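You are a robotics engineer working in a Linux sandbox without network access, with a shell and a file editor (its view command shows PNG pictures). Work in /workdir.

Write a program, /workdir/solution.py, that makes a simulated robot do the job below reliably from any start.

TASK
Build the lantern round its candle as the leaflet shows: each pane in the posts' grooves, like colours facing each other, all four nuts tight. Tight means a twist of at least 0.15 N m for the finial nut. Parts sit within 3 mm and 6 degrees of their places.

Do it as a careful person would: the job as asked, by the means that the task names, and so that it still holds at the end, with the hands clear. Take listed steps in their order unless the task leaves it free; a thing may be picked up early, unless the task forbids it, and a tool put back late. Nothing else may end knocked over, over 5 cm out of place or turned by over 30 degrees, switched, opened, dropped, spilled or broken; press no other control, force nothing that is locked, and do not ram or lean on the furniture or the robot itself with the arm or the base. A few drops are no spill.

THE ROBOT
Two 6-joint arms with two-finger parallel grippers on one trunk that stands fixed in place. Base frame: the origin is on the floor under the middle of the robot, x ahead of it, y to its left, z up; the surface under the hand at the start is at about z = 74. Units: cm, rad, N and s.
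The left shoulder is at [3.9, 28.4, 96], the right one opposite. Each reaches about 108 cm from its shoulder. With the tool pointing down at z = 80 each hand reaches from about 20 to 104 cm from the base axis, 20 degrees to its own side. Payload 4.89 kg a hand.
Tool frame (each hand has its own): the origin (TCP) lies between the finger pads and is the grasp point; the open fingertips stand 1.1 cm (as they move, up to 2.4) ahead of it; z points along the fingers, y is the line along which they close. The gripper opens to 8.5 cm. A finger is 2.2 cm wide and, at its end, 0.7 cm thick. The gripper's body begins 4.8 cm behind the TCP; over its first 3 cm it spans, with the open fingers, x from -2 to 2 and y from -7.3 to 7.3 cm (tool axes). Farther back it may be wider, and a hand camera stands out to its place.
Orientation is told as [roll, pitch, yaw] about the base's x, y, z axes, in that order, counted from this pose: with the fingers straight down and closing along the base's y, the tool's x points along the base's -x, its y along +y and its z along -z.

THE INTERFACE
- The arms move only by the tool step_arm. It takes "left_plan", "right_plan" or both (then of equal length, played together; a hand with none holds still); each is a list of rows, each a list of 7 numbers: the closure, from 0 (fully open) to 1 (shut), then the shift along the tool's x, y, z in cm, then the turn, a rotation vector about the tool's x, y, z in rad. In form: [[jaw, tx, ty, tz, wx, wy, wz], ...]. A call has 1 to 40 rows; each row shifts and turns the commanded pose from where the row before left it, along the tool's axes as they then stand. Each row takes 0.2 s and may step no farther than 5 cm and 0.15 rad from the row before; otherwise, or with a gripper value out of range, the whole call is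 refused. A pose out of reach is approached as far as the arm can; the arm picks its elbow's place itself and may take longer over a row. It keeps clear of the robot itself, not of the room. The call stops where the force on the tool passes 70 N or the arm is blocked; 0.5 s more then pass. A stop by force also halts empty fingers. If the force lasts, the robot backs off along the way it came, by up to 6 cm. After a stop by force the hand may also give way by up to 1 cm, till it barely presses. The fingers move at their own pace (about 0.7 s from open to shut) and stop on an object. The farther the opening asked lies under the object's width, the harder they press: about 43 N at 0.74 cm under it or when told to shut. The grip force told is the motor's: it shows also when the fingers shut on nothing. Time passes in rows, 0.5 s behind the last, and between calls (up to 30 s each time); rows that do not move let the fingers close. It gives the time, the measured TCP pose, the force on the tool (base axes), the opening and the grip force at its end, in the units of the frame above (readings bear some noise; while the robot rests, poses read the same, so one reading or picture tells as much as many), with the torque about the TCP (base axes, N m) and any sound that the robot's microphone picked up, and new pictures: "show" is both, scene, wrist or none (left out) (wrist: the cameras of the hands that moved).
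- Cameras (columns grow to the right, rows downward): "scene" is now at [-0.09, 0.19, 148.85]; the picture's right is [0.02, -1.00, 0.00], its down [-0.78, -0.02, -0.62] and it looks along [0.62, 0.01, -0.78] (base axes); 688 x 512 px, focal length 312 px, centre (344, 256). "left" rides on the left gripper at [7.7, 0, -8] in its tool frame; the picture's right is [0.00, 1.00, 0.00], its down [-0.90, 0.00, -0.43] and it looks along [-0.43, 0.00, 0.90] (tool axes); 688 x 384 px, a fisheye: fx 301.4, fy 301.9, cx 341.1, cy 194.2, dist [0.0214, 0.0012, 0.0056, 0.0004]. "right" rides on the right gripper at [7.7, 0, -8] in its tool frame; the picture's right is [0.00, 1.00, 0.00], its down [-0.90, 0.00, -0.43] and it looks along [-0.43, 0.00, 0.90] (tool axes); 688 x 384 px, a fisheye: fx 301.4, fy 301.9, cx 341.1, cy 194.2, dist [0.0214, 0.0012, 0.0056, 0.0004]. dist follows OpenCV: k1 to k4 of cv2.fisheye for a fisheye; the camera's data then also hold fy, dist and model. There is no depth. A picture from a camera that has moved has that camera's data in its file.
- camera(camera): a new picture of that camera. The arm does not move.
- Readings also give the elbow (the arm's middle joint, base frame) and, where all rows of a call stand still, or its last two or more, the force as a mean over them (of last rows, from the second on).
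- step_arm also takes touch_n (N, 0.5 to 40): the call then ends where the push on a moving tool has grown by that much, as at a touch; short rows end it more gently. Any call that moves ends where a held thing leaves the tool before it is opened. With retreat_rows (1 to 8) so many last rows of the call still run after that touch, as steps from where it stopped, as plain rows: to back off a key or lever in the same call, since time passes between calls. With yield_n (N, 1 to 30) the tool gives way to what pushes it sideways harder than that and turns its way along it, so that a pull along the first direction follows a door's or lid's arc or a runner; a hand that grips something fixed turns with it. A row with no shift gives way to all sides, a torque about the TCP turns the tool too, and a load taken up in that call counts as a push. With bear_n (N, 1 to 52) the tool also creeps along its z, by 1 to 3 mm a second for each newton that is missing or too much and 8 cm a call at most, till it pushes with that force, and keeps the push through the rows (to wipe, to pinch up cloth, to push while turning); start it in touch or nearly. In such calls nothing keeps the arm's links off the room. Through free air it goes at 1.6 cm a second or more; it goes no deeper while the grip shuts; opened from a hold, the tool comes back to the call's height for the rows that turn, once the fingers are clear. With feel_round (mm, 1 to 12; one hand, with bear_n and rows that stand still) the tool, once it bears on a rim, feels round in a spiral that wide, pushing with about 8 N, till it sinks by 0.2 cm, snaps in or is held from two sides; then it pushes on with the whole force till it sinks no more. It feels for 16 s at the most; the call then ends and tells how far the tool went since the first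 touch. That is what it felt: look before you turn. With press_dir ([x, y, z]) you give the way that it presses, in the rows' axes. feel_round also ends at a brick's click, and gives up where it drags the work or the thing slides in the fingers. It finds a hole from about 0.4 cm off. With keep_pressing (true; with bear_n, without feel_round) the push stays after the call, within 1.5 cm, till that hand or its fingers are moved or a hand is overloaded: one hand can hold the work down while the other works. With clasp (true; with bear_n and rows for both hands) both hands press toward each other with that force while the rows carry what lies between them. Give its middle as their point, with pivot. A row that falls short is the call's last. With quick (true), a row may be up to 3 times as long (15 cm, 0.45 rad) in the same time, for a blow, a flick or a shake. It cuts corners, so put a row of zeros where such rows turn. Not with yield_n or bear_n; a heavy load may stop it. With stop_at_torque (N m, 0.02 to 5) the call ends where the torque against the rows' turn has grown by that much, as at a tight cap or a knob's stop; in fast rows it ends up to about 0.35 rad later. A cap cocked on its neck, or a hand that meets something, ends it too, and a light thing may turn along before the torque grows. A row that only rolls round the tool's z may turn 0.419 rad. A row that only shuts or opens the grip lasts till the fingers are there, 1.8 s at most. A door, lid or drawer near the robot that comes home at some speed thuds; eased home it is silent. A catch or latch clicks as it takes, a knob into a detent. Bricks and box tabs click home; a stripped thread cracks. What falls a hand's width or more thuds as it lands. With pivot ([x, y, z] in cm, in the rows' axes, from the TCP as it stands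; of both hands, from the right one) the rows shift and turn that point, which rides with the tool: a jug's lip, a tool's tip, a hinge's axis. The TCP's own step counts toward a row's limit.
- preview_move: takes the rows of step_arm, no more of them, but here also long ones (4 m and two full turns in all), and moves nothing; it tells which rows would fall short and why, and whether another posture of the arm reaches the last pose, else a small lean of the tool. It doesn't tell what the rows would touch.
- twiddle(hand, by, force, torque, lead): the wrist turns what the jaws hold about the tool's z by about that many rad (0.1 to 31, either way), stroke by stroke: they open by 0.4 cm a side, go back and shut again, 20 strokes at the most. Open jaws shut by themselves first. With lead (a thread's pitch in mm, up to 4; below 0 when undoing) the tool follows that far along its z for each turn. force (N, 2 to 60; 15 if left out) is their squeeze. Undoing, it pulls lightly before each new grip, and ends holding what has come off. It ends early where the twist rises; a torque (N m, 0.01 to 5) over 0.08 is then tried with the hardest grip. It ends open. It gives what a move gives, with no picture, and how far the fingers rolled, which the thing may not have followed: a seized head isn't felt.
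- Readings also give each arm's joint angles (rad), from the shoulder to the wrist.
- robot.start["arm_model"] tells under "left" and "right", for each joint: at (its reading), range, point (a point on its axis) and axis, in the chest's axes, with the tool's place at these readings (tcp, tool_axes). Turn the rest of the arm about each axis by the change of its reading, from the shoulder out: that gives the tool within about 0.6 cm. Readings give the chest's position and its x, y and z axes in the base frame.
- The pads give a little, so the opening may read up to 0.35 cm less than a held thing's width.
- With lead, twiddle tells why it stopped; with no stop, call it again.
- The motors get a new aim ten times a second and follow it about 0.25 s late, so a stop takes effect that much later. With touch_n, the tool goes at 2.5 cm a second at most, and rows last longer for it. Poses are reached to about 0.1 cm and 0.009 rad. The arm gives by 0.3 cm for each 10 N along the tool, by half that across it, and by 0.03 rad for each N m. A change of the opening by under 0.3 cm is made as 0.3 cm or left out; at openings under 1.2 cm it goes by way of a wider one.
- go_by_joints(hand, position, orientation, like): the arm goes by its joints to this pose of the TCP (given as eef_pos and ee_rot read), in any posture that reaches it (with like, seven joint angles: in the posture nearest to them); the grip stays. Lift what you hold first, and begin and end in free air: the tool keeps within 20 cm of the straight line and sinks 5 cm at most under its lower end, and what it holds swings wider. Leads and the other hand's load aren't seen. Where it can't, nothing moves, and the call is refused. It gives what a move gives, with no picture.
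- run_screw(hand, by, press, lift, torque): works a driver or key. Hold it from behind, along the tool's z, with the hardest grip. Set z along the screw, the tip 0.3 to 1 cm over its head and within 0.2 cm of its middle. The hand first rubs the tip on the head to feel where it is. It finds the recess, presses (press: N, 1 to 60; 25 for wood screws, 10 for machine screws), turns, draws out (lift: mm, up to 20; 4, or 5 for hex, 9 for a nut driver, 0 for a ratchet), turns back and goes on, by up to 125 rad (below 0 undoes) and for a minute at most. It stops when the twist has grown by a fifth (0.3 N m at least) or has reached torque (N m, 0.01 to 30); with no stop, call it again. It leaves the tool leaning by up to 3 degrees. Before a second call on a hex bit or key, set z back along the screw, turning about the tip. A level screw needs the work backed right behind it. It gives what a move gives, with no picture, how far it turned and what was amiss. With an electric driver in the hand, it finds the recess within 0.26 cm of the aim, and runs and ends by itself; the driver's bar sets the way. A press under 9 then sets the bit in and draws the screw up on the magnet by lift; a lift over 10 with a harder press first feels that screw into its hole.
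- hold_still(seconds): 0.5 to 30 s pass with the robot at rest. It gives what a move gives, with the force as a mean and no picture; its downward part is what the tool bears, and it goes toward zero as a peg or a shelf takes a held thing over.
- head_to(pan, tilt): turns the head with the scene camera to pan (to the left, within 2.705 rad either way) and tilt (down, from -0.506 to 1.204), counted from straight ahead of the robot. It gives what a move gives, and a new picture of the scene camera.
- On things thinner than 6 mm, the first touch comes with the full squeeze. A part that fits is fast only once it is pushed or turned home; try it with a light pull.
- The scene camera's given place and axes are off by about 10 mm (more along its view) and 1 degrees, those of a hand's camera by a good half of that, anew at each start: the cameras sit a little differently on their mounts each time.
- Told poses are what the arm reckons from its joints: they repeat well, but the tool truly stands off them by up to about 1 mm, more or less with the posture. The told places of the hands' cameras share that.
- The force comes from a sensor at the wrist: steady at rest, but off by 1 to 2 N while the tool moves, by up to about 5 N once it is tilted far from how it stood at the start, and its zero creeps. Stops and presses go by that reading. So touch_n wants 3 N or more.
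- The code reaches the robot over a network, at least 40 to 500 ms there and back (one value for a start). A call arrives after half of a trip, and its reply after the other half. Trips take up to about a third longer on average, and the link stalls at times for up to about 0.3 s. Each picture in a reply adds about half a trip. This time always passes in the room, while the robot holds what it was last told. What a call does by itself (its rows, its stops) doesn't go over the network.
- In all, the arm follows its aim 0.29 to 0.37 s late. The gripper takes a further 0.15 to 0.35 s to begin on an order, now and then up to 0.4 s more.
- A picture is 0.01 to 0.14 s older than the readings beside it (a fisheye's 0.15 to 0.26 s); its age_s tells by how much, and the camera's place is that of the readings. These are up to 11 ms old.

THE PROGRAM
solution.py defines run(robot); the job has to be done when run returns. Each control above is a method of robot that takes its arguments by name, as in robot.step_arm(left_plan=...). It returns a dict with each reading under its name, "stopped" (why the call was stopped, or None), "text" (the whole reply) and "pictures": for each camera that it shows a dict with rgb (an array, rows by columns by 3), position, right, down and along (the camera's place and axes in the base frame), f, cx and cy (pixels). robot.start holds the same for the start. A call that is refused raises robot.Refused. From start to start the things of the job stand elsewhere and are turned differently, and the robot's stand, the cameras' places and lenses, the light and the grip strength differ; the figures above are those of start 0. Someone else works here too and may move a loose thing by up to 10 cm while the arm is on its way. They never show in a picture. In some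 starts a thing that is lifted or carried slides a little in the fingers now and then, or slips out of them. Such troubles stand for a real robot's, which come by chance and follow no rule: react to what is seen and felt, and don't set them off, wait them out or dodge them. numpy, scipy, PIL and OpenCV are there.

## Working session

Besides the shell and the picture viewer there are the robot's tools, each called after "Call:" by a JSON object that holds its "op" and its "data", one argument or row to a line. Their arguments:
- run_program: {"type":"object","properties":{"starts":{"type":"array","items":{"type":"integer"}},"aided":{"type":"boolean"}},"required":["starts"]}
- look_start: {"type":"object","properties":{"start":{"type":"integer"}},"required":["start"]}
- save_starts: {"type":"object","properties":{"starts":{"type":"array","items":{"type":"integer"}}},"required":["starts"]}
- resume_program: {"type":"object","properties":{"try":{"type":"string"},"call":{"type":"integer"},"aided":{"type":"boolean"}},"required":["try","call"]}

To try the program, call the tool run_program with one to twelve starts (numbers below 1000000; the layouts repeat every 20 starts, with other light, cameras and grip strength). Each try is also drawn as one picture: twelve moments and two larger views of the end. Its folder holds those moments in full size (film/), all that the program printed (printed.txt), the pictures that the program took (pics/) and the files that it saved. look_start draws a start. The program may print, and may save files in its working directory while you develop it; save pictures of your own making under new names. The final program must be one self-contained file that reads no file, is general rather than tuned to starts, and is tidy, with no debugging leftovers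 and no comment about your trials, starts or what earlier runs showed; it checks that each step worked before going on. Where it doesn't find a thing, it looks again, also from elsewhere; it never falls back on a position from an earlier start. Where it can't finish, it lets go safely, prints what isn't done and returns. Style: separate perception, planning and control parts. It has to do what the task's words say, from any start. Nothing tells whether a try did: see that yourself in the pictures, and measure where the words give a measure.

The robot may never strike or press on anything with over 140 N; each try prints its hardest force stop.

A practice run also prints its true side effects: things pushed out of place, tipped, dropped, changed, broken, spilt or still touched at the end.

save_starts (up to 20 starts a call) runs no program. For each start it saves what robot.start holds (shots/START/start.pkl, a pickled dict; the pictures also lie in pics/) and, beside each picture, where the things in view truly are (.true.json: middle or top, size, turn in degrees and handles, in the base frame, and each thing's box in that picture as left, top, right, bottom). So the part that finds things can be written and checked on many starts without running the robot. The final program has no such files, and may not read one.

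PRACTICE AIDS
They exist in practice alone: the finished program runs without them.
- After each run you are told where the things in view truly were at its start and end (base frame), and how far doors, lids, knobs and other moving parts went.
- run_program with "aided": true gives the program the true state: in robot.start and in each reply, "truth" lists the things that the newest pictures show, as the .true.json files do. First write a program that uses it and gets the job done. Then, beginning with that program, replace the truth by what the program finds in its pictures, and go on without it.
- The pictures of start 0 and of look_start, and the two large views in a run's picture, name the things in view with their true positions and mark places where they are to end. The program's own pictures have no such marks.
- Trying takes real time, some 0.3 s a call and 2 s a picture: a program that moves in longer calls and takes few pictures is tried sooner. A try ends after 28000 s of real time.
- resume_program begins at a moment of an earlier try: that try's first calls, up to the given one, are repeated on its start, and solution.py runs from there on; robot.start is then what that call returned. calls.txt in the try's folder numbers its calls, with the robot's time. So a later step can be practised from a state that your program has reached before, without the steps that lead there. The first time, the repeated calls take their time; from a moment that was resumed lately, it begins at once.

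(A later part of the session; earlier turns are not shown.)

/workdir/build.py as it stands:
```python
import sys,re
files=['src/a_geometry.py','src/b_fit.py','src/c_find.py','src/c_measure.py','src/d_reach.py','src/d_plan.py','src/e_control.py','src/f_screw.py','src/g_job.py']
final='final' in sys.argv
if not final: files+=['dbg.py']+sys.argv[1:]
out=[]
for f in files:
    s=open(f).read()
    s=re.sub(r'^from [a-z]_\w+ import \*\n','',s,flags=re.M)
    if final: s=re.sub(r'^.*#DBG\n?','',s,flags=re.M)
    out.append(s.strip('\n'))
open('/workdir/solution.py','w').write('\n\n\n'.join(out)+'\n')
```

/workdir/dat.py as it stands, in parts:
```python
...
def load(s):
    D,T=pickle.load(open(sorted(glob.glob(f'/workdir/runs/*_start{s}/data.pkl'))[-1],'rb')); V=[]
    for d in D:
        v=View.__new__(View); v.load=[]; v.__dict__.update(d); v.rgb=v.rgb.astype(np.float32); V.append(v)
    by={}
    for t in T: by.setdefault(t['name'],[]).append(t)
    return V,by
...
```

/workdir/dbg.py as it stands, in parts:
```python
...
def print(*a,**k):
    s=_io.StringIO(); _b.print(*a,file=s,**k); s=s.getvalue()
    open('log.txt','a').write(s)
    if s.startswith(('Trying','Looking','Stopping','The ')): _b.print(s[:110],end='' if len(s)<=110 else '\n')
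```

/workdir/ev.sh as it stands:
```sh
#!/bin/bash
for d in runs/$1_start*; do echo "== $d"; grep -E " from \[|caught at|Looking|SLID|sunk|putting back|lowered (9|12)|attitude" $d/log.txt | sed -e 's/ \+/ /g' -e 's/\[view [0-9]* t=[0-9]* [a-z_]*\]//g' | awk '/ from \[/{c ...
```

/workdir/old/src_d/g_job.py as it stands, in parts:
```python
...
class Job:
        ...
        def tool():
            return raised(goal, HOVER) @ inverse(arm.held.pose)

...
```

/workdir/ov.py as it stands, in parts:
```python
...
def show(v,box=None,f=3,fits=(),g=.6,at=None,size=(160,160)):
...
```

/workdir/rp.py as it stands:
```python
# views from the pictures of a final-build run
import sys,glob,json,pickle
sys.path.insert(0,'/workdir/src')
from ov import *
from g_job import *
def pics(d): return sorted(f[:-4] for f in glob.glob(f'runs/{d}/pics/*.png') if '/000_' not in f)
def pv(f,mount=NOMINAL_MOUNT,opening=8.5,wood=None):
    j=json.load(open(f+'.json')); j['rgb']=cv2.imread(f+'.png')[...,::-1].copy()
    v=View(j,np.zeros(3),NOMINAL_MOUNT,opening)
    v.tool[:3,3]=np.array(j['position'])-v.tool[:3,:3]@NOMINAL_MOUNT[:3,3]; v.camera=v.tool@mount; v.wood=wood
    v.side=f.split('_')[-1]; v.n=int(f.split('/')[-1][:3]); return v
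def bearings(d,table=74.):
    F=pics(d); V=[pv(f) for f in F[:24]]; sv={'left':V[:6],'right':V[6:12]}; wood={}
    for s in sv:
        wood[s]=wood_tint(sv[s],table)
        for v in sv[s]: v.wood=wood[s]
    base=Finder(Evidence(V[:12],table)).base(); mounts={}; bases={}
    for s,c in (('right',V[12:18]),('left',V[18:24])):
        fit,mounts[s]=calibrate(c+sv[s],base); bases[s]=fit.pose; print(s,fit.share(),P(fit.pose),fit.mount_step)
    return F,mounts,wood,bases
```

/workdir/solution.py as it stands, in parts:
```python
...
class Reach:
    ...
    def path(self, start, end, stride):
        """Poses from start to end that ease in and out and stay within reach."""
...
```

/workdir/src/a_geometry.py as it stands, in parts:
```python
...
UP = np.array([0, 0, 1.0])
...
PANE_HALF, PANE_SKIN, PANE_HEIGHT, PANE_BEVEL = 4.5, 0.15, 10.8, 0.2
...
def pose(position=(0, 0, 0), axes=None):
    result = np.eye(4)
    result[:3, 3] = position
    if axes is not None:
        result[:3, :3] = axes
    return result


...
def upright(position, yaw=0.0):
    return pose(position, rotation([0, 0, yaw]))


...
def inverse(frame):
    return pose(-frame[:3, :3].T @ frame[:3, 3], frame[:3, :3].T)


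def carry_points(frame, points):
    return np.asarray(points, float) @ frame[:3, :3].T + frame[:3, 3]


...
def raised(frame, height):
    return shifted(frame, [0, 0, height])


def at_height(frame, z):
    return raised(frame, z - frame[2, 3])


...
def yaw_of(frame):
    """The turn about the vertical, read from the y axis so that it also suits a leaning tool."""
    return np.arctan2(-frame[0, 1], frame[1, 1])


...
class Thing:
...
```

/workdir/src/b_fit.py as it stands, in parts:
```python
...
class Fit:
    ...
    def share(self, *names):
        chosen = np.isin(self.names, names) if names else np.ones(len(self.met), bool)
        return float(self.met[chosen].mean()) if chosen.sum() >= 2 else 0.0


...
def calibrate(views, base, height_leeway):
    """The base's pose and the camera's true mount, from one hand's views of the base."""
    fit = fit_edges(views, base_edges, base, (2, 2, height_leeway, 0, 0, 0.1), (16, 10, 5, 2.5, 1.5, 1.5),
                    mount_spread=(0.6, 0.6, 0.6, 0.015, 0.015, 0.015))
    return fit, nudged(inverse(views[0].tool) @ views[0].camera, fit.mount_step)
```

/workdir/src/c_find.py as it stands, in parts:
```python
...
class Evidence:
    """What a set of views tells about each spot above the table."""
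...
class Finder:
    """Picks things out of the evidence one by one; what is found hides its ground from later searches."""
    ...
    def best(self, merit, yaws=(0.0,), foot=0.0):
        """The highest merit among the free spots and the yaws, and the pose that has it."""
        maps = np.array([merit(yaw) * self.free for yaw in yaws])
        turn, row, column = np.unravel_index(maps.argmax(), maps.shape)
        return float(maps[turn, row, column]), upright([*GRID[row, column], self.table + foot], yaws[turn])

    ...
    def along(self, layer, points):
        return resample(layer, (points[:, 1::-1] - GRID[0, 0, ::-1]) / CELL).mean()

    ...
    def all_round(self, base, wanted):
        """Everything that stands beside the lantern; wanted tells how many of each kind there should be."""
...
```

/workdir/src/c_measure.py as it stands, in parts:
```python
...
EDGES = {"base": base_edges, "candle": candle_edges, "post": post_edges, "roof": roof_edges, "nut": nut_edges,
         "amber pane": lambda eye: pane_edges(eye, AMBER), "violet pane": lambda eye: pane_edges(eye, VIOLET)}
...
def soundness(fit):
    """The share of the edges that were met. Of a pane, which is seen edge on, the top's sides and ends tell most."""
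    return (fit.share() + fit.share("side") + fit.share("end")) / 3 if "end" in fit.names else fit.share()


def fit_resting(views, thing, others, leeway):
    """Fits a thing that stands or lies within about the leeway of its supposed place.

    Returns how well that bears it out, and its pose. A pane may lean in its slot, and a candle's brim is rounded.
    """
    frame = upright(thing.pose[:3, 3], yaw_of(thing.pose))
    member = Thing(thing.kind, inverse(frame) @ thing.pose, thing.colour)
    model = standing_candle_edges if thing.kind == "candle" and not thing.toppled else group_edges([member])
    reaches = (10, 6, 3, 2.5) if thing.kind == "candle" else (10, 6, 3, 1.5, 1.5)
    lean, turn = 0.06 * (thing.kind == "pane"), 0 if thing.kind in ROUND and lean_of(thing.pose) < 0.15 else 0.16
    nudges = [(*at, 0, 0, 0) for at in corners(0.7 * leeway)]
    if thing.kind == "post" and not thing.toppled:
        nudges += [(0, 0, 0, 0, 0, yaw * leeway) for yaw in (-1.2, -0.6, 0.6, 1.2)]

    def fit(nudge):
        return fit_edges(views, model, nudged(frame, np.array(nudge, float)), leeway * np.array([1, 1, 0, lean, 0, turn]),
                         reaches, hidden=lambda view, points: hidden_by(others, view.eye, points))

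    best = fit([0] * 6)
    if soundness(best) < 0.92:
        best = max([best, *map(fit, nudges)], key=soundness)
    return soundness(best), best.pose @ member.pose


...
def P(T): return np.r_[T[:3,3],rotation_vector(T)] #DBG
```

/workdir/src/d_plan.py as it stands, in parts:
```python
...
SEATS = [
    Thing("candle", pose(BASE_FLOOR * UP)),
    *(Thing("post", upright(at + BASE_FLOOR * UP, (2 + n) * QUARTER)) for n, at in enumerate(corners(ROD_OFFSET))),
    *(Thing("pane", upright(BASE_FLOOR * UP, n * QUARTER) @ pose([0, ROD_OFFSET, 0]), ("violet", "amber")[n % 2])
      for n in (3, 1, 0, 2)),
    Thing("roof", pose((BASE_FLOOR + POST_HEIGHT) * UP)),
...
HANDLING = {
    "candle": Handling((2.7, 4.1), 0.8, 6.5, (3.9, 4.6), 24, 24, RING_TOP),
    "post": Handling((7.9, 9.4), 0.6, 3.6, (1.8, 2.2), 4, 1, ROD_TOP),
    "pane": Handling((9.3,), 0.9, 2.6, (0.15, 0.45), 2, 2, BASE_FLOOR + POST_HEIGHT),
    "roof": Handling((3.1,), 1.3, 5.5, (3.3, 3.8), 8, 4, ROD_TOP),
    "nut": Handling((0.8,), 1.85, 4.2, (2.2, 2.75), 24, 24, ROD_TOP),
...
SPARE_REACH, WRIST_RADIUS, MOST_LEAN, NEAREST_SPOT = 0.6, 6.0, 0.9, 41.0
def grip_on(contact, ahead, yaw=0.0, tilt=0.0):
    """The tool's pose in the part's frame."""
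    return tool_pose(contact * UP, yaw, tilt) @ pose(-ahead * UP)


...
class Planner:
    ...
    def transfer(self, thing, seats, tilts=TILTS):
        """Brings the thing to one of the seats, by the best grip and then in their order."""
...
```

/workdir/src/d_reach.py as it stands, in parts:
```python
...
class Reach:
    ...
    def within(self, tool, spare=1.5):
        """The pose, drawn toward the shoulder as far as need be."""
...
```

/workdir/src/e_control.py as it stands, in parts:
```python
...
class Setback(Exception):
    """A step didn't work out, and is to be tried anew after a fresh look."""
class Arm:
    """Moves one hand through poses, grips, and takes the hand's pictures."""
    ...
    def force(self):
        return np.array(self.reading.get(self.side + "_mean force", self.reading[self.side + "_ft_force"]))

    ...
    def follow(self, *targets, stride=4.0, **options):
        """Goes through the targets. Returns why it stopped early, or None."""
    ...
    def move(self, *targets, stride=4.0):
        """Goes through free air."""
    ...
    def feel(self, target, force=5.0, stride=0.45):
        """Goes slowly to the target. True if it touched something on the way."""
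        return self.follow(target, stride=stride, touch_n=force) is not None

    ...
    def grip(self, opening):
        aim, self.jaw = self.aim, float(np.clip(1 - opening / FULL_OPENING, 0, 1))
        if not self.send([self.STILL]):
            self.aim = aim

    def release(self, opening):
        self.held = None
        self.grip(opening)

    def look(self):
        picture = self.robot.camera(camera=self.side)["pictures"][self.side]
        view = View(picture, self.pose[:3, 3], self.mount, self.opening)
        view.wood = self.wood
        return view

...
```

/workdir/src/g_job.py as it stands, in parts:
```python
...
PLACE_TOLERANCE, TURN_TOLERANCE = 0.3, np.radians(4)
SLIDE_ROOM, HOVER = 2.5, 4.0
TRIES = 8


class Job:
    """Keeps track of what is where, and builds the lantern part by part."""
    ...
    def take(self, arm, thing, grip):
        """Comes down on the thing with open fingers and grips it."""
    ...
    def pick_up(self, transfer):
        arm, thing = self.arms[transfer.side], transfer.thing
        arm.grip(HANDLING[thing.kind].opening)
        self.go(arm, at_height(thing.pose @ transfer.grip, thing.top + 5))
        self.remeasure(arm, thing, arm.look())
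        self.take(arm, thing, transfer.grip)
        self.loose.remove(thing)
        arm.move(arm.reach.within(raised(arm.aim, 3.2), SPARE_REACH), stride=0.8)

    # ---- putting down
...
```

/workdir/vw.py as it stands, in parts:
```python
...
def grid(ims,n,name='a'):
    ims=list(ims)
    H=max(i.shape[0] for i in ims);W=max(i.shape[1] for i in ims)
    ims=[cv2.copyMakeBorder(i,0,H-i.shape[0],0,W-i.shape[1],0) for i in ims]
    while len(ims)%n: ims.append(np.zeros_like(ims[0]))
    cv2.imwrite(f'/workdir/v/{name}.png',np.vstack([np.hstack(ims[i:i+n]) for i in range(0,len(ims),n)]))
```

View /workdir/v/a.png

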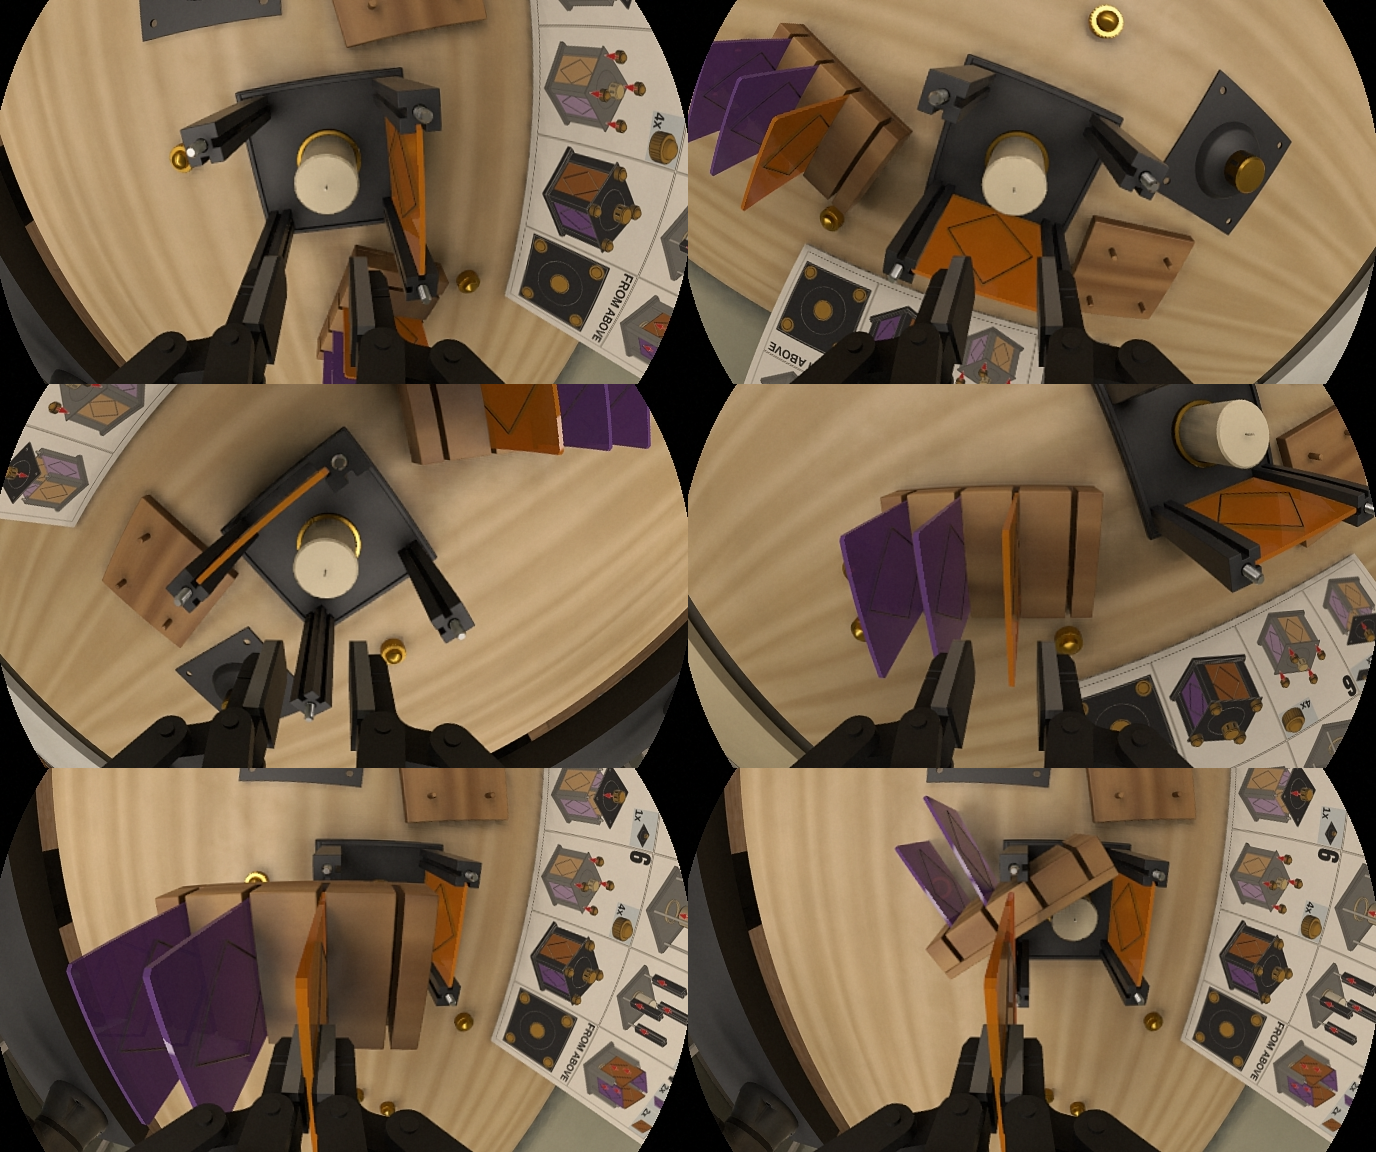

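```bash
cd /workdir && cat > t_rack.py <<'E'
def run(robot):
    import builtins
    arm = Arm(robot, "right"); arm.jaw = 1 - 2.6 / 8.5
    def rep(tag):
        r = robot.hold_still(seconds=1.0); arm.reading = r
        builtins.print(tag, np.round(arm.pose[:3, 3], 2), np.round(r["right_ee_rot"], 3), "F", arm.force, "M", r["right_moment"], "w", arm.opening)
    rep("open"); rep("open"); arm.look()
    arm.grip(0); builtins.print("  grip", arm.force, arm.reading["right_moment"]); rep("shut"); arm.look()
    arm.move(raised(arm.aim, 3.2), stride=0.8); builtins.print("  lift", arm.force, arm.reading["right_moment"]); rep("up"); rep("up"); arm.look()
    builtins.print(arm.reading["text"])
E
python3 build.py t_rack.py; cat runs/038_start90/pics/259_right.json | head -30
```

```text
{"position": [62.33, -16.42, 98.58], "right": [0.4098, 0.9121, -0.0114], "down": [0.8246, -0.365, 0.4322], "along": [0.3901, -0.1866, -0.9017], "f": 301.4, "cx": 341.1, "cy": 194.2, "fy": 301.9, "dist": [0.0214, 0.0012, 0.0056, 0.0004], "model": "fisheye", "age_s": 0.236}
```

Call:
{"op": "resume_program", "data": {
  "try": "038_start90",
  "call": 222
}}

```text
start 90: the program ran to its end; ended at 510 s after 10 calls; force stops 0; side effects: ln pane2 is still touched; picture: runs/039_start90/film.png
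truly, at the start (base frame, cm): lantern candle middle [55.5, -22.5, 76.9], turned 149.0 degrees; grooved post middle [70.0, 16.0, 80.9], turned -82.0 degrees; grooved post middle [70.9, 9.4, 80.9], turned -82.0 degrees; grooved post middle [76.5, 16.9, 80.9], turned -82.0 degrees; grooved post middle [77.5, 10.4, 80.9], turned -82.0 degrees; amber pane middle [70.9, -16.0, 80.2], turned -24.0 degrees; violet pane middle [66.0, -27.0, 80.2], turned -24.0 degrees; amber pane middle [69.3, -19.7, 80.2], turned -24.0 degrees; violet pane middle [67.6, -23.3, 80.2], turned -24.0 degrees; lantern roof middle [57.9, 17.2, 76.1], turned -95.0 degrees; finial nut middle [79.6, -19.2, 75.1], turned 22.0 degrees; finial nut middle [70.4, -38.0, 75.1], turned 163.0 degrees; finial nut middle [52.5, -0.4, 75.1], turned 13.0 degrees; finial nut middle [64.7, -34.2, 75.1], turned 140.0 degrees; pane rack middle [68.4, -21.5, 75.7], turned -114.0 degrees; peg board middle [73.7, 13.2, 75.5], turned -82.0 degrees
truly, at the end (base frame, cm): lantern candle middle [66.0, -2.5, 78.1], turned 119.0 degrees; grooved post middle [71.2, -7.7, 80.7], turned 90.0 degrees; grooved post middle [60.8, -7.7, 80.7], turned 0.0 degrees; grooved post middle [60.8, 2.7, 80.7], turned -90.0 degrees; grooved post middle [71.2, 2.7, 80.7], turned 180.0 degrees; amber pane middle [71.2, -2.5, 80.6], turned -90.0 degrees; violet pane middle [65.8, -27.5, 83.4], turned -24.0 degrees; amber pane middle [69.1, -20.0, 83.4], turned -24.0 degrees; violet pane middle [67.3, -24.0, 83.3], turned -24.0 degrees; lantern roof middle [57.9, 17.2, 76.1], turned -95.0 degrees; finial nut middle [79.6, -19.2, 75.1], turned 22.0 degrees; finial nut middle [70.4, -38.0, 75.1], turned 163.0 degrees; finial nut middle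 [52.5, -0.4, 75.1], turned 13.0 degrees; finial nut middle [64.7, -34.2, 75.1], turned 140.0 degrees; pane rack middle [68.2, -22.1, 78.8], turned -114.0 degrees; lantern base middle [66.0, -2.5, 80.7], turned -90.0 degrees
open [ 69.19 -19.65  84.95] [-0.081 -0.003 -0.424] F [-0.02  0.24  0.2 ] M [0.0, 0.01, 0.0] w 2.59
open [ 69.19 -19.65  84.95] [-0.081 -0.003 -0.424] F [-0.04  0.27  0.17] M [-0.02, 0.0, 0.0] w 2.59
  grip [-0.2   0.65  0.16] [0.3, -0.15, 0.02]
shut [ 69.2  -19.63  84.95] [-0.07  -0.004 -0.424] F [-0.12  1.02  0.  ] M [0.31, -0.14, 0.01] w 0.32
  lift [ 0.28  0.19 -5.75] [0.17, -0.05, -0.02]
up [ 69.22 -19.69  88.14] [-0.075 -0.004 -0.424] F [ 0.27  0.21 -5.86] M [0.12, 0.0, -0.02] w 0.29
up [ 69.22 -19.69  88.14] [-0.075 -0.004 -0.424] F [ 0.28  0.21 -5.86] M [0.14, -0.02, -0.02] w 0.29
time_s: 509.9
left_eef_pos: [45.02, 49.99, 103.97]
left_ee_rot: [-0.003, 0.0, 0.007]
left_ft_force: [0.1, -1.1, 0.7]
left_mean force: [0.16, -0.98, 0.62]
left_moment: [0.17, 0.03, 0.0]
left_width: 3.24
left_grasp_force: 0.0
left_joint angles: [-0.548, -0.253, 0.0, 2.054, 1.799, 1.567, -0.541]
left_elbow: [-2.7, 35.89, 137.09]
right_eef_pos: [69.22, -19.69, 88.14]
right_ee_rot: [-0.075, -0.004, -0.424]
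right_ft_force: [0.2, 0.2, -6.1]
right_mean force: [0.28, 0.21, -5.86]
right_moment: [0.14, -0.02, -0.02]
right_width: 0.29
right_grasp_force: 24.2
right_joint angles: [0.162, 0.565, 0.0, 1.518, 2.046, 1.634, 0.586]
right_elbow: [28.29, -37.7, 131.89]
chest position: [0.03, -0.0, 96.0]
chest axes: [[1.0, 0.0, -0.0001], [0.0, 1.0, 0.0], [0.0001, 0.0, 1.0]]
head pan, tilt: [-0.15, 0.88]
```

```bash
cd /workdir && cp old/final_c.py solution.py && cat ov.py && cat > m100.py <<'E'
import sys,re,glob,pickle
sys.path.insert(0,'/workdir/src')
from g_job import *
out=[]
for d in sorted(glob.glob('runs/03[0-7]_start*')+glob.glob('runs/02[6-9]_start*')):
    try: L=open(d+'/log.txt').read()
    except: continue
    for m in re.finditer(r'\[view (\d+) t=\d+ pick_up\]\s+standing (\w+) pane: ([\d.]+) \[([^\]]*)\]',L):
        v=pickle.load(open(f'{d}/view{int(m[1]):03d}.pkl','rb'))
        rel=np.array(m[4].split(),float)
        out.append((d[5:],int(m[1]),m[2],float(m[3]),v['tool'][2,1],rel[2],rel[1]))
print(len(out))
a=np.array([o[4] for o in out]); b=np.array([o[5] for o in out])
print('first lean',np.percentile(abs(a),[50,75,90,97,100]))
print('change',np.percentile(abs(b),[50,75,90,97,100]))
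for o in sorted(out,key=lambda o:-abs(o[4])-abs(o[5]))[:25]: print(o[0],o[1],o[2],o[3],np.round(o[4:],3))
E
python3 m100.py
```

```text
import sys,glob,pickle
sys.path.insert(0,'/workdir/src')
from b_fit import *
from vw import grid
np.set_printoptions(precision=3,suppress=True,linewidth=170)
def P(T): return np.r_[T[:3,3],rotation_vector(T)]
def rdir(r): return glob.glob(f'/workdir/runs/{r:03d}_*')[0]
def lv(r,n):
    d=pickle.load(open(f'{rdir(r)}/view{n:03d}.pkl','rb')); v=View.__new__(View); v.load=[]; v.__dict__.update(d); v.rgb=v.rgb.astype(np.float32); return v
def show(v,box=None,f=3,fits=(),g=.6,at=None,size=(160,160)):
    if at is not None:
        c=v.project(np.array(at,float)); box=(int(np.clip(c[0]-size[0]/2,0,688-size[0])),int(np.clip(c[1]-size[1]/2,0,v.rgb.shape[0]-size[1])),*size)
    x0,y0,w,h=box or (0,0,688,v.rgb.shape[0])
    a=(255*(np.clip(v.rgb[y0:y0+h,x0:x0+w,::-1],0,255)/255.)**g).astype(np.uint8)
    a=cv2.resize(a,None,fx=f,fy=f,interpolation=cv2.INTER_CUBIC)
    for model,T in fits:
        e=model(carry_points(inverse(T),v.eye)); W=carry_points(T,e.rows[:,0]); s=v.sees(W)
        for p,ok in zip(v.project(W),s):
            q=((p-[x0,y0]+.5)*f-.5)
            cv2.circle(a,(int(round(q[0])),int(round(q[1]))),1,(0,0,255) if ok else (255,128,0),-1)
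    return a
def rdir(r): return glob.glob(f'/workdir/runs/{r:03d}_*')[0] if isinstance(r,int) else f'/workdir/runs/{r[0]:03d}_start{r[1]}'
158
first lean [0.00503745 0.0083697  0.01198844 0.01662504 0.04871373]
change [0.004   0.007   0.013   0.02029 0.039  ]
030_start34 69 amber 0.98 [-0.044  0.039  0.468]
031_start40 48 amber 0.96 [ 0.049 -0.02  -0.221]
030_start32 73 amber 0.92 [-0.03   0.025  0.284]
032_start53 65 amber 0.96 [-0.007 -0.023 -0.263]
026_start28 58 amber 0.93 [-0.022 -0.007 -0.062]
037_start82 71 amber 0.85 [-0.007  0.021  0.242]
031_start43 62 violet 0.98 [-0.005  0.021  0.226]
028_start26 66 amber 0.85 [-0.015  0.011  0.097]
030_start36 78 violet 0.88 [-0.01   0.016  0.205]
037_start82 95 violet 0.9 [ 0.007 -0.019 -0.187]
030_start36 68 violet 0.99 [ 0.007 -0.018 -0.18 ]
026_start28 65 violet 0.97 [-0.02   0.004  0.025]
028_start26 87 violet 0.82 [ 0.003 -0.02  -0.209]
028_start25 48 amber 0.83 [-0.015  0.008  0.06 ]
031_start45 62 violet 0.99 [-0.011  0.012  0.109]
026_start25 59 amber 0.75 [-0.007 -0.016 -0.21 ]
031_start39 68 violet 0.95 [ 0.005 -0.016 -0.165]
031_start41 55 amber 0.94 [-0.011 -0.01  -0.104]
031_start41 48 amber 0.94 [-0.012 -0.009 -0.116]
032_start50 72 violet 0.92 [0.004 0.016 0.158]
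032_start51 48 amber 0.99 [-0.012  0.008  0.102]
037_start73 56 amber 0.89 [-0.004 -0.016 -0.176]
032_start55 48 amber 0.99 [ 0.011 -0.008 -0.094]
032_start58 67 violet 0.96 [0.001 0.018 0.192]
030_start37 62 violet 0.98 [-0.006 -0.013 -0.129]
```

```bash
cd /workdir && python3 - <<'E'
s=open('rp.py').read()
a=s.index("    for s,c in (('right'")
s=s[:a]+'''    shots={'right':V[12:18]+sv['right'],'left':V[18:24]+sv['left']}
    rough={s:calibrate(shots[s],base,.15)[0].pose for s in shots}; z=np.mean([r[2,3] for r in rough.values()])
    for s in shots:
        fit,mounts[s]=calibrate(shots[s],at_height(rough[s],z),0); bases[s]=fit.pose; print(s,fit.share(),P(fit.pose),fit.mount_step)
        for v in sv[s]: v.camera=v.tool@mounts[s]
    f=Finder(Evidence(V[:12],z)); loose=f.all_round(bases['left'],Counter(seat.kind for seat in SEATS))
    return F,mounts,wood,bases,loose
'''
open('rp.py','w').write(s)
E
cat > m101.py <<'E'
from rp import *
d='038_start90'
F,mounts,wood,bases,loose=bearings(d)
for t in loose: print(t.name,P(t.pose))
panes=[t for t in loose if t.kind=='pane']
pane=min(panes,key=lambda t:np.hypot(*(t.pose[:2,3]-[69.3,-19.7])))
first=min(panes,key=lambda t:np.hypot(*(t.pose[:2,3]-[70.9,-16])))
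others=[t for t in loose if t not in(pane,first) and t.kind not in('post','candle')]+[Thing('base',bases['right'])]
pickle.dump((mounts,wood,bases,pane,others),open('tmp.pkl','wb'))
ims=[]
for n in (249,259):
    v=pv(f'runs/{d}/pics/{n}_right',mounts['right'],2.6,wood['right'])
    m,found=fit_resting([v],pane,others,.5); print(n,m,P(found),found[2,1],'tool',v.tool[:3,3],v.tool[2,1]); pane.pose=found
    ims.append(show(v,at=found[:3,3]+6*UP,size=(110,250),f=4,fits=[(EDGES[pane.name],found)]))
    ims.append(show(v,at=found[:3,3]+6*UP,size=(110,250),f=4))
grid(ims,4)
E
python3 m101.py | tail -22
```

```text
board 0.79
rack 0.6
posts [0.85, 0.77, 0.89, 0.95]
pane violet 0.98 0.1; 0.0; pane violet 0.98 -0.1; 0.0; pane amber 0.94 -0.1; 0.0; pane amber 0.98 -0.1; 0.0; candle 0.84; nut 0.81; nut 0.8; nut 0.8; nut 0.78; leaflet [85.5   -2.25  74.037  0.     0.     0.   ]
roof [57.75  17.    74.037  0.     0.    -0.105]
board [73.5   13.25  74.037  0.     0.     0.157]
rack [ 68.5   -21.5    74.037   0.      0.     -0.419]
post [76.243 17.026 75.437  0.     0.     0.157]
post [69.724 15.993 75.437  0.     0.     0.157]
post [70.757  9.474 75.437  0.     0.     0.157]
post [77.276 10.507 75.437  0.     0.     0.157]
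violet pane [ 66.1   -26.89   74.837   0.      0.     -0.419]
violet pane [ 67.646 -23.418  74.837   0.      0.     -0.419]
amber pane [ 69.273 -19.764  74.837   0.      0.     -0.419]
amber pane [ 70.9   -16.11   74.837   0.      0.     -0.419]
candle [ 55.5   -22.5    74.037   0.      0.      0.   ]
nut [ 64.5   -34.25   74.037   0.      0.      0.   ]
nut [ 70.25  -38.     74.037   0.      0.      0.   ]
nut [ 79.5   -19.25   74.037   0.      0.      0.   ]
nut [52.5   -0.5   74.037  0.     0.     0.   ]
249 0.9197012138188608 [ 69.209 -19.798  74.837  -0.01    0.002  -0.425] -0.0103673447063318 tool [ 69.211 -19.869  92.285] 0.005277428302278064
259 0.9055399937752879 [ 69.296 -19.667  74.837  -0.     -0.     -0.422] -0.00010665305892681045 tool [ 69.33  -19.665  90.595] -0.011441814983268756
```

View /workdir/v/a.png

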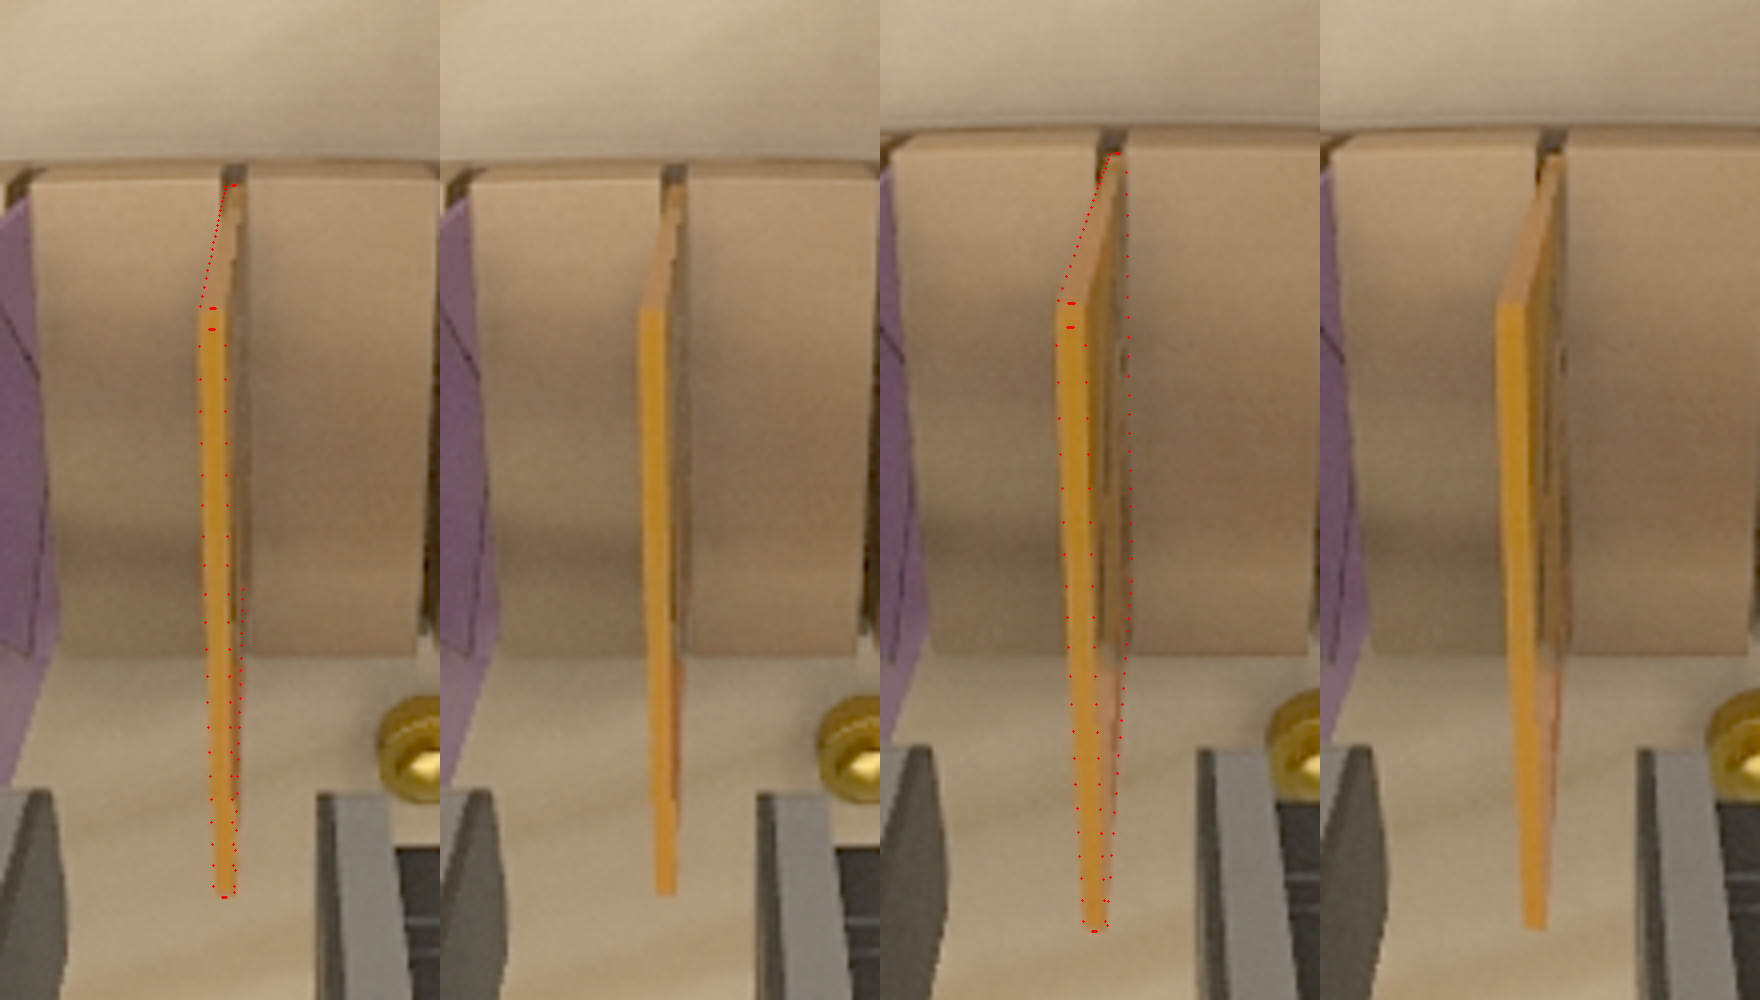

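```bash
cd /workdir && cp -r src old/src_g && python3 - <<'E'
import re
def sub(f,a,b):
    s=open(f).read(); assert s.count(a)==1,(f,a,s.count(a)); open(f,'w').write(s.replace(a,b))
sub('src/c_measure.py','''    Returns how well that bears it out, and its pose. A pane may lean in its slot, and a candle's brim is rounded.
''','''    Returns how well that bears it out, and its pose. A candle's brim is rounded. A pane may lean in its slot, but is
    told as standing upright under its top: gripped like that, it can't wedge there.
''')
sub('src/c_measure.py','''    return soundness(best), best.pose @ member.pose
''','''    found = best.pose @ member.pose
    if thing.kind == "pane":
        found = upright([*carry_points(found, PANE_HEIGHT * UP)[:2], found[2, 3]], yaw_of(found))
    return soundness(best), found
''')
sub('src/g_job.py','''        self.take(arm, thing, transfer.grip)
        self.loose.remove(thing)
        arm.move(arm.reach.within(raised(arm.aim, 3.2), SPARE_REACH), stride=0.8)
''','''        idle = arm.force[2]
        self.take(arm, thing, transfer.grip)
        print("      moment", arm.reading[arm.side + "_moment"], arm.force) #DBG
        self.loose.remove(thing)
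        self.lift_off(arm, idle)

    def lift_off(self, arm, idle):
        """Lifts the load clear of what it stood in, and sets it back if its weight tells that this has come along."""
        low, name, handling = arm.aim, arm.held.name, HANDLING[arm.held.kind]
        arm.move(arm.reach.within(raised(low, 3.2), SPARE_REACH), stride=0.8)
        print(f"      weight {name}: {idle - arm.force[2]:.2f}") #DBG
        if idle - arm.force[2] > 99:
            arm.feel(low, 15)
            arm.release(handling.opening)
            raise Setback(f"something hangs on the {name}")
''')
E
python3 build.py
```

```text
(no output)
```

Call:
{"op": "run_program", "data": {
  "starts": [90,92,93,94]
}}

```text
start 90: the program ran to its end; ended at 1393 s after 632 calls; force stops 0; side effects: none; picture: runs/040_start90/film.png
truly, at the start (base frame, cm): lantern candle middle [55.5, -22.5, 76.9], turned 149.0 degrees; grooved post middle [70.0, 16.0, 80.9], turned -82.0 degrees; grooved post middle [70.9, 9.4, 80.9], turned -82.0 degrees; grooved post middle [76.5, 16.9, 80.9], turned -82.0 degrees; grooved post middle [77.5, 10.4, 80.9], turned -82.0 degrees; amber pane middle [70.9, -16.0, 80.2], turned -24.0 degrees; violet pane middle [66.0, -27.0, 80.2], turned -24.0 degrees; amber pane middle [69.3, -19.7, 80.2], turned -24.0 degrees; violet pane middle [67.6, -23.3, 80.2], turned -24.0 degrees; lantern roof middle [57.9, 17.2, 76.1], turned -95.0 degrees; finial nut middle [79.6, -19.2, 75.1], turned 22.0 degrees; finial nut middle [70.4, -38.0, 75.1], turned 163.0 degrees; finial nut middle [52.5, -0.4, 75.1], turned 13.0 degrees; finial nut middle [64.7, -34.2, 75.1], turned 140.0 degrees; pane rack middle [68.4, -21.5, 75.7], turned -114.0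 degrees; peg board middle [73.7, 13.2, 75.5], turned -82.0 degrees
truly, at the end (base frame, cm): grooved post middle [71.1, -7.8, 80.7], turned 91.0 degrees; grooved post middle [60.8, -7.7, 80.7], turned 0.0 degrees; grooved post middle [60.8, 2.7, 80.7], turned -90.0 degrees; violet pane middle [66.0, -7.8, 80.6], turned -1.0 degrees; amber pane middle [60.7, -2.5, 80.6], turned -90.0 degrees; lantern roof middle [66.0, -2.5, 88.3], turned -90.0 degrees; finial nut middle [71.2, 2.7, 87.6], turned 177.0 degrees; finial nut middle [60.8, -7.7, 87.6], turned -15.0 degrees; finial nut middle [71.2, -7.7, 87.6], turned 145.0 degrees; finial nut middle [60.8, 2.7, 87.6], turned -138.0 degrees
The lantern is built, and its four nuts are tight.

start 92: the program ran to its end; ended at 1533 s after 649 calls; force stops 0; side effects: none; picture: runs/040_start92/film.png
truly, at the start (base frame, cm): lantern candle middle [59.4, -15.5, 76.9], turned -15.0 degrees; grooved post middle [65.3, 19.3, 80.9], turned -81.0 degrees; grooved post middle [66.3, 12.8, 80.9], turned -81.0 degrees; grooved post middle [71.8, 20.3, 80.9], turned -81.0 degrees; grooved post middle [72.9, 13.8, 80.9], turned -81.0 degrees; amber pane middle [75.4, -21.6, 80.2], turned -5.0 degrees; violet pane middle [74.3, -33.5, 80.2], turned -5.0 degrees; amber pane middle [75.0, -25.6, 80.2], turned -5.0 degrees; violet pane middle [74.6, -29.5, 80.2], turned -5.0 degrees; lantern roof middle [39.7, 13.6, 76.1], turned 131.0 degrees; finial nut middle [53.4, -5.5, 75.1], turned 75.0 degrees; finial nut middle [54.9, -24.4, 75.1], turned 132.0 degrees; finial nut middle [76.4, -5.3, 75.1], turned 99.0 degrees; finial nut middle [75.6, -38.8, 75.1], turned 88.0 degrees; peg board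 middle [69.1, 16.6, 75.5], turned -81.0 degrees; pane rack middle [74.8, -27.5, 75.7], turned -95.0 degrees
truly, at the end (base frame, cm): grooved post middle [71.1, -7.7, 80.7], turned 90.0 degrees; grooved post middle [60.7, -7.7, 80.7], turned 0.0 degrees; grooved post middle [60.7, 2.7, 80.7], turned -90.0 degrees; violet pane middle [66.0, -7.7, 80.6], turned 0.0 degrees; amber pane middle [60.7, -2.5, 80.6], turned -90.0 degrees; lantern roof middle [65.9, -2.5, 88.3], turned 90.0 degrees; finial nut middle [60.8, 2.7, 87.6], turned -149.0 degrees; finial nut middle [60.7, -7.7, 87.6], turned -151.0 degrees; finial nut middle [71.1, -7.7, 87.6], turned 21.0 degrees; finial nut middle [71.2, 2.7, 87.6], turned 53.0 degrees
The lantern is built, and its four nuts are tight.

start 93: the program ran to its end; ended at 1694 s after 690 calls; force stops 0; side effects: none; picture: runs/040_start93/film.png
truly, at the start (base frame, cm): lantern candle middle [93.0, -30.5, 76.9], turned -36.0 degrees; grooved post middle [84.4, 19.1, 80.9], turned -93.0 degrees; grooved post middle [84.0, 12.5, 80.9], turned -93.0 degrees; grooved post middle [91.0, 18.8, 80.9], turned -93.0 degrees; grooved post middle [90.6, 12.2, 80.9], turned -93.0 degrees; amber pane middle [80.9, -24.0, 80.2], turned -26.0 degrees; violet pane middle [75.6, -34.7, 80.2], turned -26.0 degrees; amber pane middle [79.1, -27.6, 80.2], turned -26.0 degrees; violet pane middle [77.4, -31.2, 80.2], turned -26.0 degrees; lantern roof middle [63.4, 18.4, 76.1], turned -70.0 degrees; finial nut middle [66.5, -2.5, 75.1], turned -25.0 degrees; finial nut middle [101.5, -41.0, 75.1], turned -133.0 degrees; finial nut middle [61.2, -23.1, 75.1], turned 98.0 degrees; finial nut middle [93.0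, -13.8, 75.1], turned -3.0 degrees; pane rack middle [78.2, -29.4, 75.7], turned -116.0 degrees; peg board middle [87.5, 15.7, 75.5], turned -93.0 degrees
truly, at the end (base frame, cm): grooved post middle [75.6, -12.6, 80.7], turned 0.0 degrees; grooved post middle [75.8, -2.3, 80.7], turned -91.0 degrees; grooved post middle [86.1, -2.4, 80.7], turned 179.0 degrees; violet pane middle [80.9, -12.7, 80.6], turned -1.0 degrees; amber pane middle [75.7, -7.4, 80.6], turned -91.0 degrees; violet pane middle [80.9, -2.3, 80.6], turned 0.0 degrees; lantern roof middle [80.9, -7.6, 88.3], turned -91.0 degrees; finial nut middle [75.7, -12.7, 87.6], turned 154.0 degrees; finial nut middle [86.1, -12.8, 87.6], turned -9.0 degrees; finial nut middle [75.8, -2.3, 87.6], turned 141.0 degrees; finial nut middle [86.2, -2.4, 87.6], turned 13.0 degrees
The lantern is built, and its four nuts are tight.

start 94: the program ran to its end; ended at 1350 s after 615 calls; force stops 0; side effects: none; picture: runs/040_start94/film.png
truly, at the start (base frame, cm): lantern candle middle [47.6, -39.6, 76.9], turned 84.0 degrees; grooved post middle [73.2, 20.3, 80.9], turned -118.0 degrees; grooved post middle [70.1, 14.5, 80.9], turned -118.0 degrees; grooved post middle [79.0, 17.2, 80.9], turned -118.0 degrees; grooved post middle [75.9, 11.4, 80.9], turned -118.0 degrees; amber pane middle [67.6, -24.1, 80.2], turned -15.0 degrees; violet pane middle [64.5, -35.6, 80.2], turned -15.0 degrees; amber pane middle [66.6, -27.9, 80.2], turned -15.0 degrees; violet pane middle [65.5, -31.8, 80.2], turned -15.0 degrees; lantern roof middle [53.2, 23.4, 76.1], turned -157.0 degrees; finial nut middle [52.0, -12.6, 75.1], turned -14.0 degrees; finial nut middle [72.4, -13.7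, 75.1], turned -118.0 degrees; finial nut middle [60.4, 10.8, 75.1], turned -155.0 degrees; finial nut middle [47.8, -5.3, 75.1], turned 57.0 degrees; pane rack middle [66.1, -29.8, 75.7], turned -105.0 degrees; lantern base middle [66.0, -2.5, 80.7], turned -90.0 degrees
truly, at the end (base frame, cm): grooved post middle [60.8, -7.7, 80.7], turned 1.0 degrees; grooved post middle [71.1, -7.7, 80.7], turned 90.0 degrees; grooved post middle [71.2, 2.6, 80.7], turned 180.0 degrees; grooved post middle [60.7, 2.7, 80.7], turned -90.0 degrees; amber pane middle [71.1, -2.5, 80.6], turned -90.0 degrees; violet pane middle [66.0, -7.7, 80.6], turned 0.0 degrees; amber pane middle [60.7, -2.6, 80.6], turned -90.0 degrees; lantern roof middle [66.0, -2.5, 88.3], turned -180.0 degrees; finial nut middle [60.8, 2.7, 87.6], turned 45.0 degrees; finial nut middle [60.8, -7.7, 87.6], turned -33.0 degrees; finial nut middle [71.2, 2.7, 87.6], turned -21.0 degrees; finial nut middle [71.2, -7.7, 87.6], turned 76.0 degrees; pane rack middle [66.0, -29.9, 75.7], turned -105.0 degrees
The lantern is built, and its four nuts are tight.
```

```bash
cd /workdir && for k in candle post pane roof nut; do echo -n "$k: "; grep -ho "weight [a-z ]*$k: [-0-9.]*" runs/040_start*/log.txt | awk '{printf "%s ", $NF}'; echo; done; grep -h -B1 "weight .* pane" runs/040_start*/log.txt | grep moment; ./ev.sh 040; grep -h "turns" runs/040_start*/log.txt
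```

```text
candle: 0.81 0.61 0.34 1.14 
post: 1.14 1.14 1.39 0.97 1.26 1.51 1.20 1.13 1.33 1.36 0.52 0.75 0.88 1.17 1.45 1.26 1.16 1.12 
pane: 1.27 1.24 1.02 1.00 1.20 0.76 1.21 1.71 1.40 1.20 0.66 0.78 0.58 1.30 1.30 1.44 
roof: 1.87 2.39 2.30 2.24 
nut: 1.61 1.20 1.02 1.41 1.04 0.82 0.38 1.47 0.69 0.91 1.06 0.86 0.97 0.57 1.90 1.01 1.37 1.04 1.38 
      moment [-0.08, -0.02, 0.02] [-0.2   0.76 -0.23]
      moment [-0.06, -0.03, 0.01] [-0.16  0.63  0.35]
      moment [-0.04, 0.04, 0.01] [-0.24  0.06  0.2 ]
      moment [0.0, 0.0, 0.02] [-0.03  0.16  0.05]
      moment [-0.07, 0.04, 0.02] [0.34 0.06 0.37]
      moment [0.01, -0.07, 0.03] [-0.23 -0.06  0.41]
      moment [-0.13, -0.01, 0.04] [-0.43 -0.17  0.28]
      moment [0.03, 0.01, 0.02] [ 0.14 -0.28  0.1 ]
      moment [-0.08, 0.01, 0.04] [-0.23  0.07  0.41]
      moment [-0.03, 0.02, 0.03] [0.04 0.23 0.97]
      moment [-0.04, 0.0, 0.02] [-0.23  0.    0.61]
      moment [-0.04, 0.04, 0.04] [-0.01  0.14  1.07]
      moment [-0.13, 0.03, 0.0] [0.11 0.6  0.84]
      moment [-0.2, 0.08, 0.01] [0.59 1.36 1.36]
      moment [-0.2, -0.05, -0.03] [-0.56  0.51  0.55]
      moment [-0.07, 0.02, 0.03] [0.24 0.66 0.94]
== runs/040_start90
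    right violet pane t=528.3 |  SLID violet pane: 0.82 0.61
    right violet pane t=589.2 caught x1  caught at [ 0. 0. 0. 11.]
    right nut from t=1225.0 |  SLID nut: 0.72 0.04
== runs/040_start92
    right violet pane t=606.4 caught x1  caught at [ 0. 0. 0. 11.]
    right nut from t=851.0 |  SLID nut: 0.77 0.07
== runs/040_start93
    left post from t=264.2 |  SLID post: 0.95 0.25
    left post from t=317.1 |  SLID post: 0.99 3.24
    left post from t=393.9 |  SLID post: 0.92 0.27
    right violet pane t=710.3 caught x2  caught at [ 0. -0.05 -0.05 11.01]
    right nut from t=1515.8 |  SLID nut: 0.91 0.25
== runs/040_start94
    left roof from t=732.2 |  SLID roof: 0.80 0.03
      turns [-0.94   0.522 -0.652  0.786]
      turns [-0.772  0.171  0.292 -0.303]
      turns [-0.784 -0.089  0.118 -0.56 ]
      turns [-0.814 -0.739  1.031 -0.84 ]
```

```bash
cd /workdir && python3 - <<'E'
def sub(f,a,b):
    s=open(f).read(); assert s.count(a)==1,(f,a,s.count(a)); open(f,'w').write(s.replace(a,b))
sub('src/g_job.py','''        """Lifts the load clear of what it stood in, and sets it back if its weight tells that this has come along."""
        low, name, handling = arm.aim, arm.held.name, HANDLING[arm.held.kind]
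        arm.move(arm.reach.within(raised(low, 3.2), SPARE_REACH), stride=0.8)
        print(f"      weight {name}: {idle - arm.force[2]:.2f}") #DBG
        if idle - arm.force[2] > 99:
            arm.feel(low, 15)
            arm.release(handling.opening)
            raise Setback(f"something hangs on the {name}")
''','''        """Lifts the load clear of its holder, and sets it back if the weight tells that the holder has come along."""
        low, load = arm.aim, arm.held
        arm.move(arm.reach.within(raised(low, 3.2), SPARE_REACH), stride=0.8)
        print(f"      weight {load.name}: {idle - arm.force[2]:.2f}") #DBG
        if idle - arm.force[2] > MOST_WEIGHT:
            arm.feel(low, 15)
            arm.release(HANDLING[load.kind].opening)
            raise Setback(f"something hangs on the {load.name}")
''')
sub('src/g_job.py','''SLIDE_ROOM, HOVER = 2.5, 4.0
''','''SLIDE_ROOM, HOVER = 2.5, 4.0
MOST_WEIGHT = 3.4
''')
E
cat > t_rack.py <<'E'
_run = run
def run(robot):
    import builtins
    job = Job(robot)
    arm = job.arms["right"]; arm.jaw = 1 - 2.6 / 8.5
    idle = arm.force[2]
    arm.grip(0); arm.held = Thing("pane", inverse(grip_on(9.3, 0.9)), "amber")
    try:
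        job.lift_off(arm, idle)
    except Setback as s:
        builtins.print("setback", s, arm.force, arm.pose[:3, 3])
    arm.look()
    arm.follow(raised(arm.aim, 10), stride=1.5)
    arm.look()
E
python3 build.py t_rack.py
```

```text
(no output)
```

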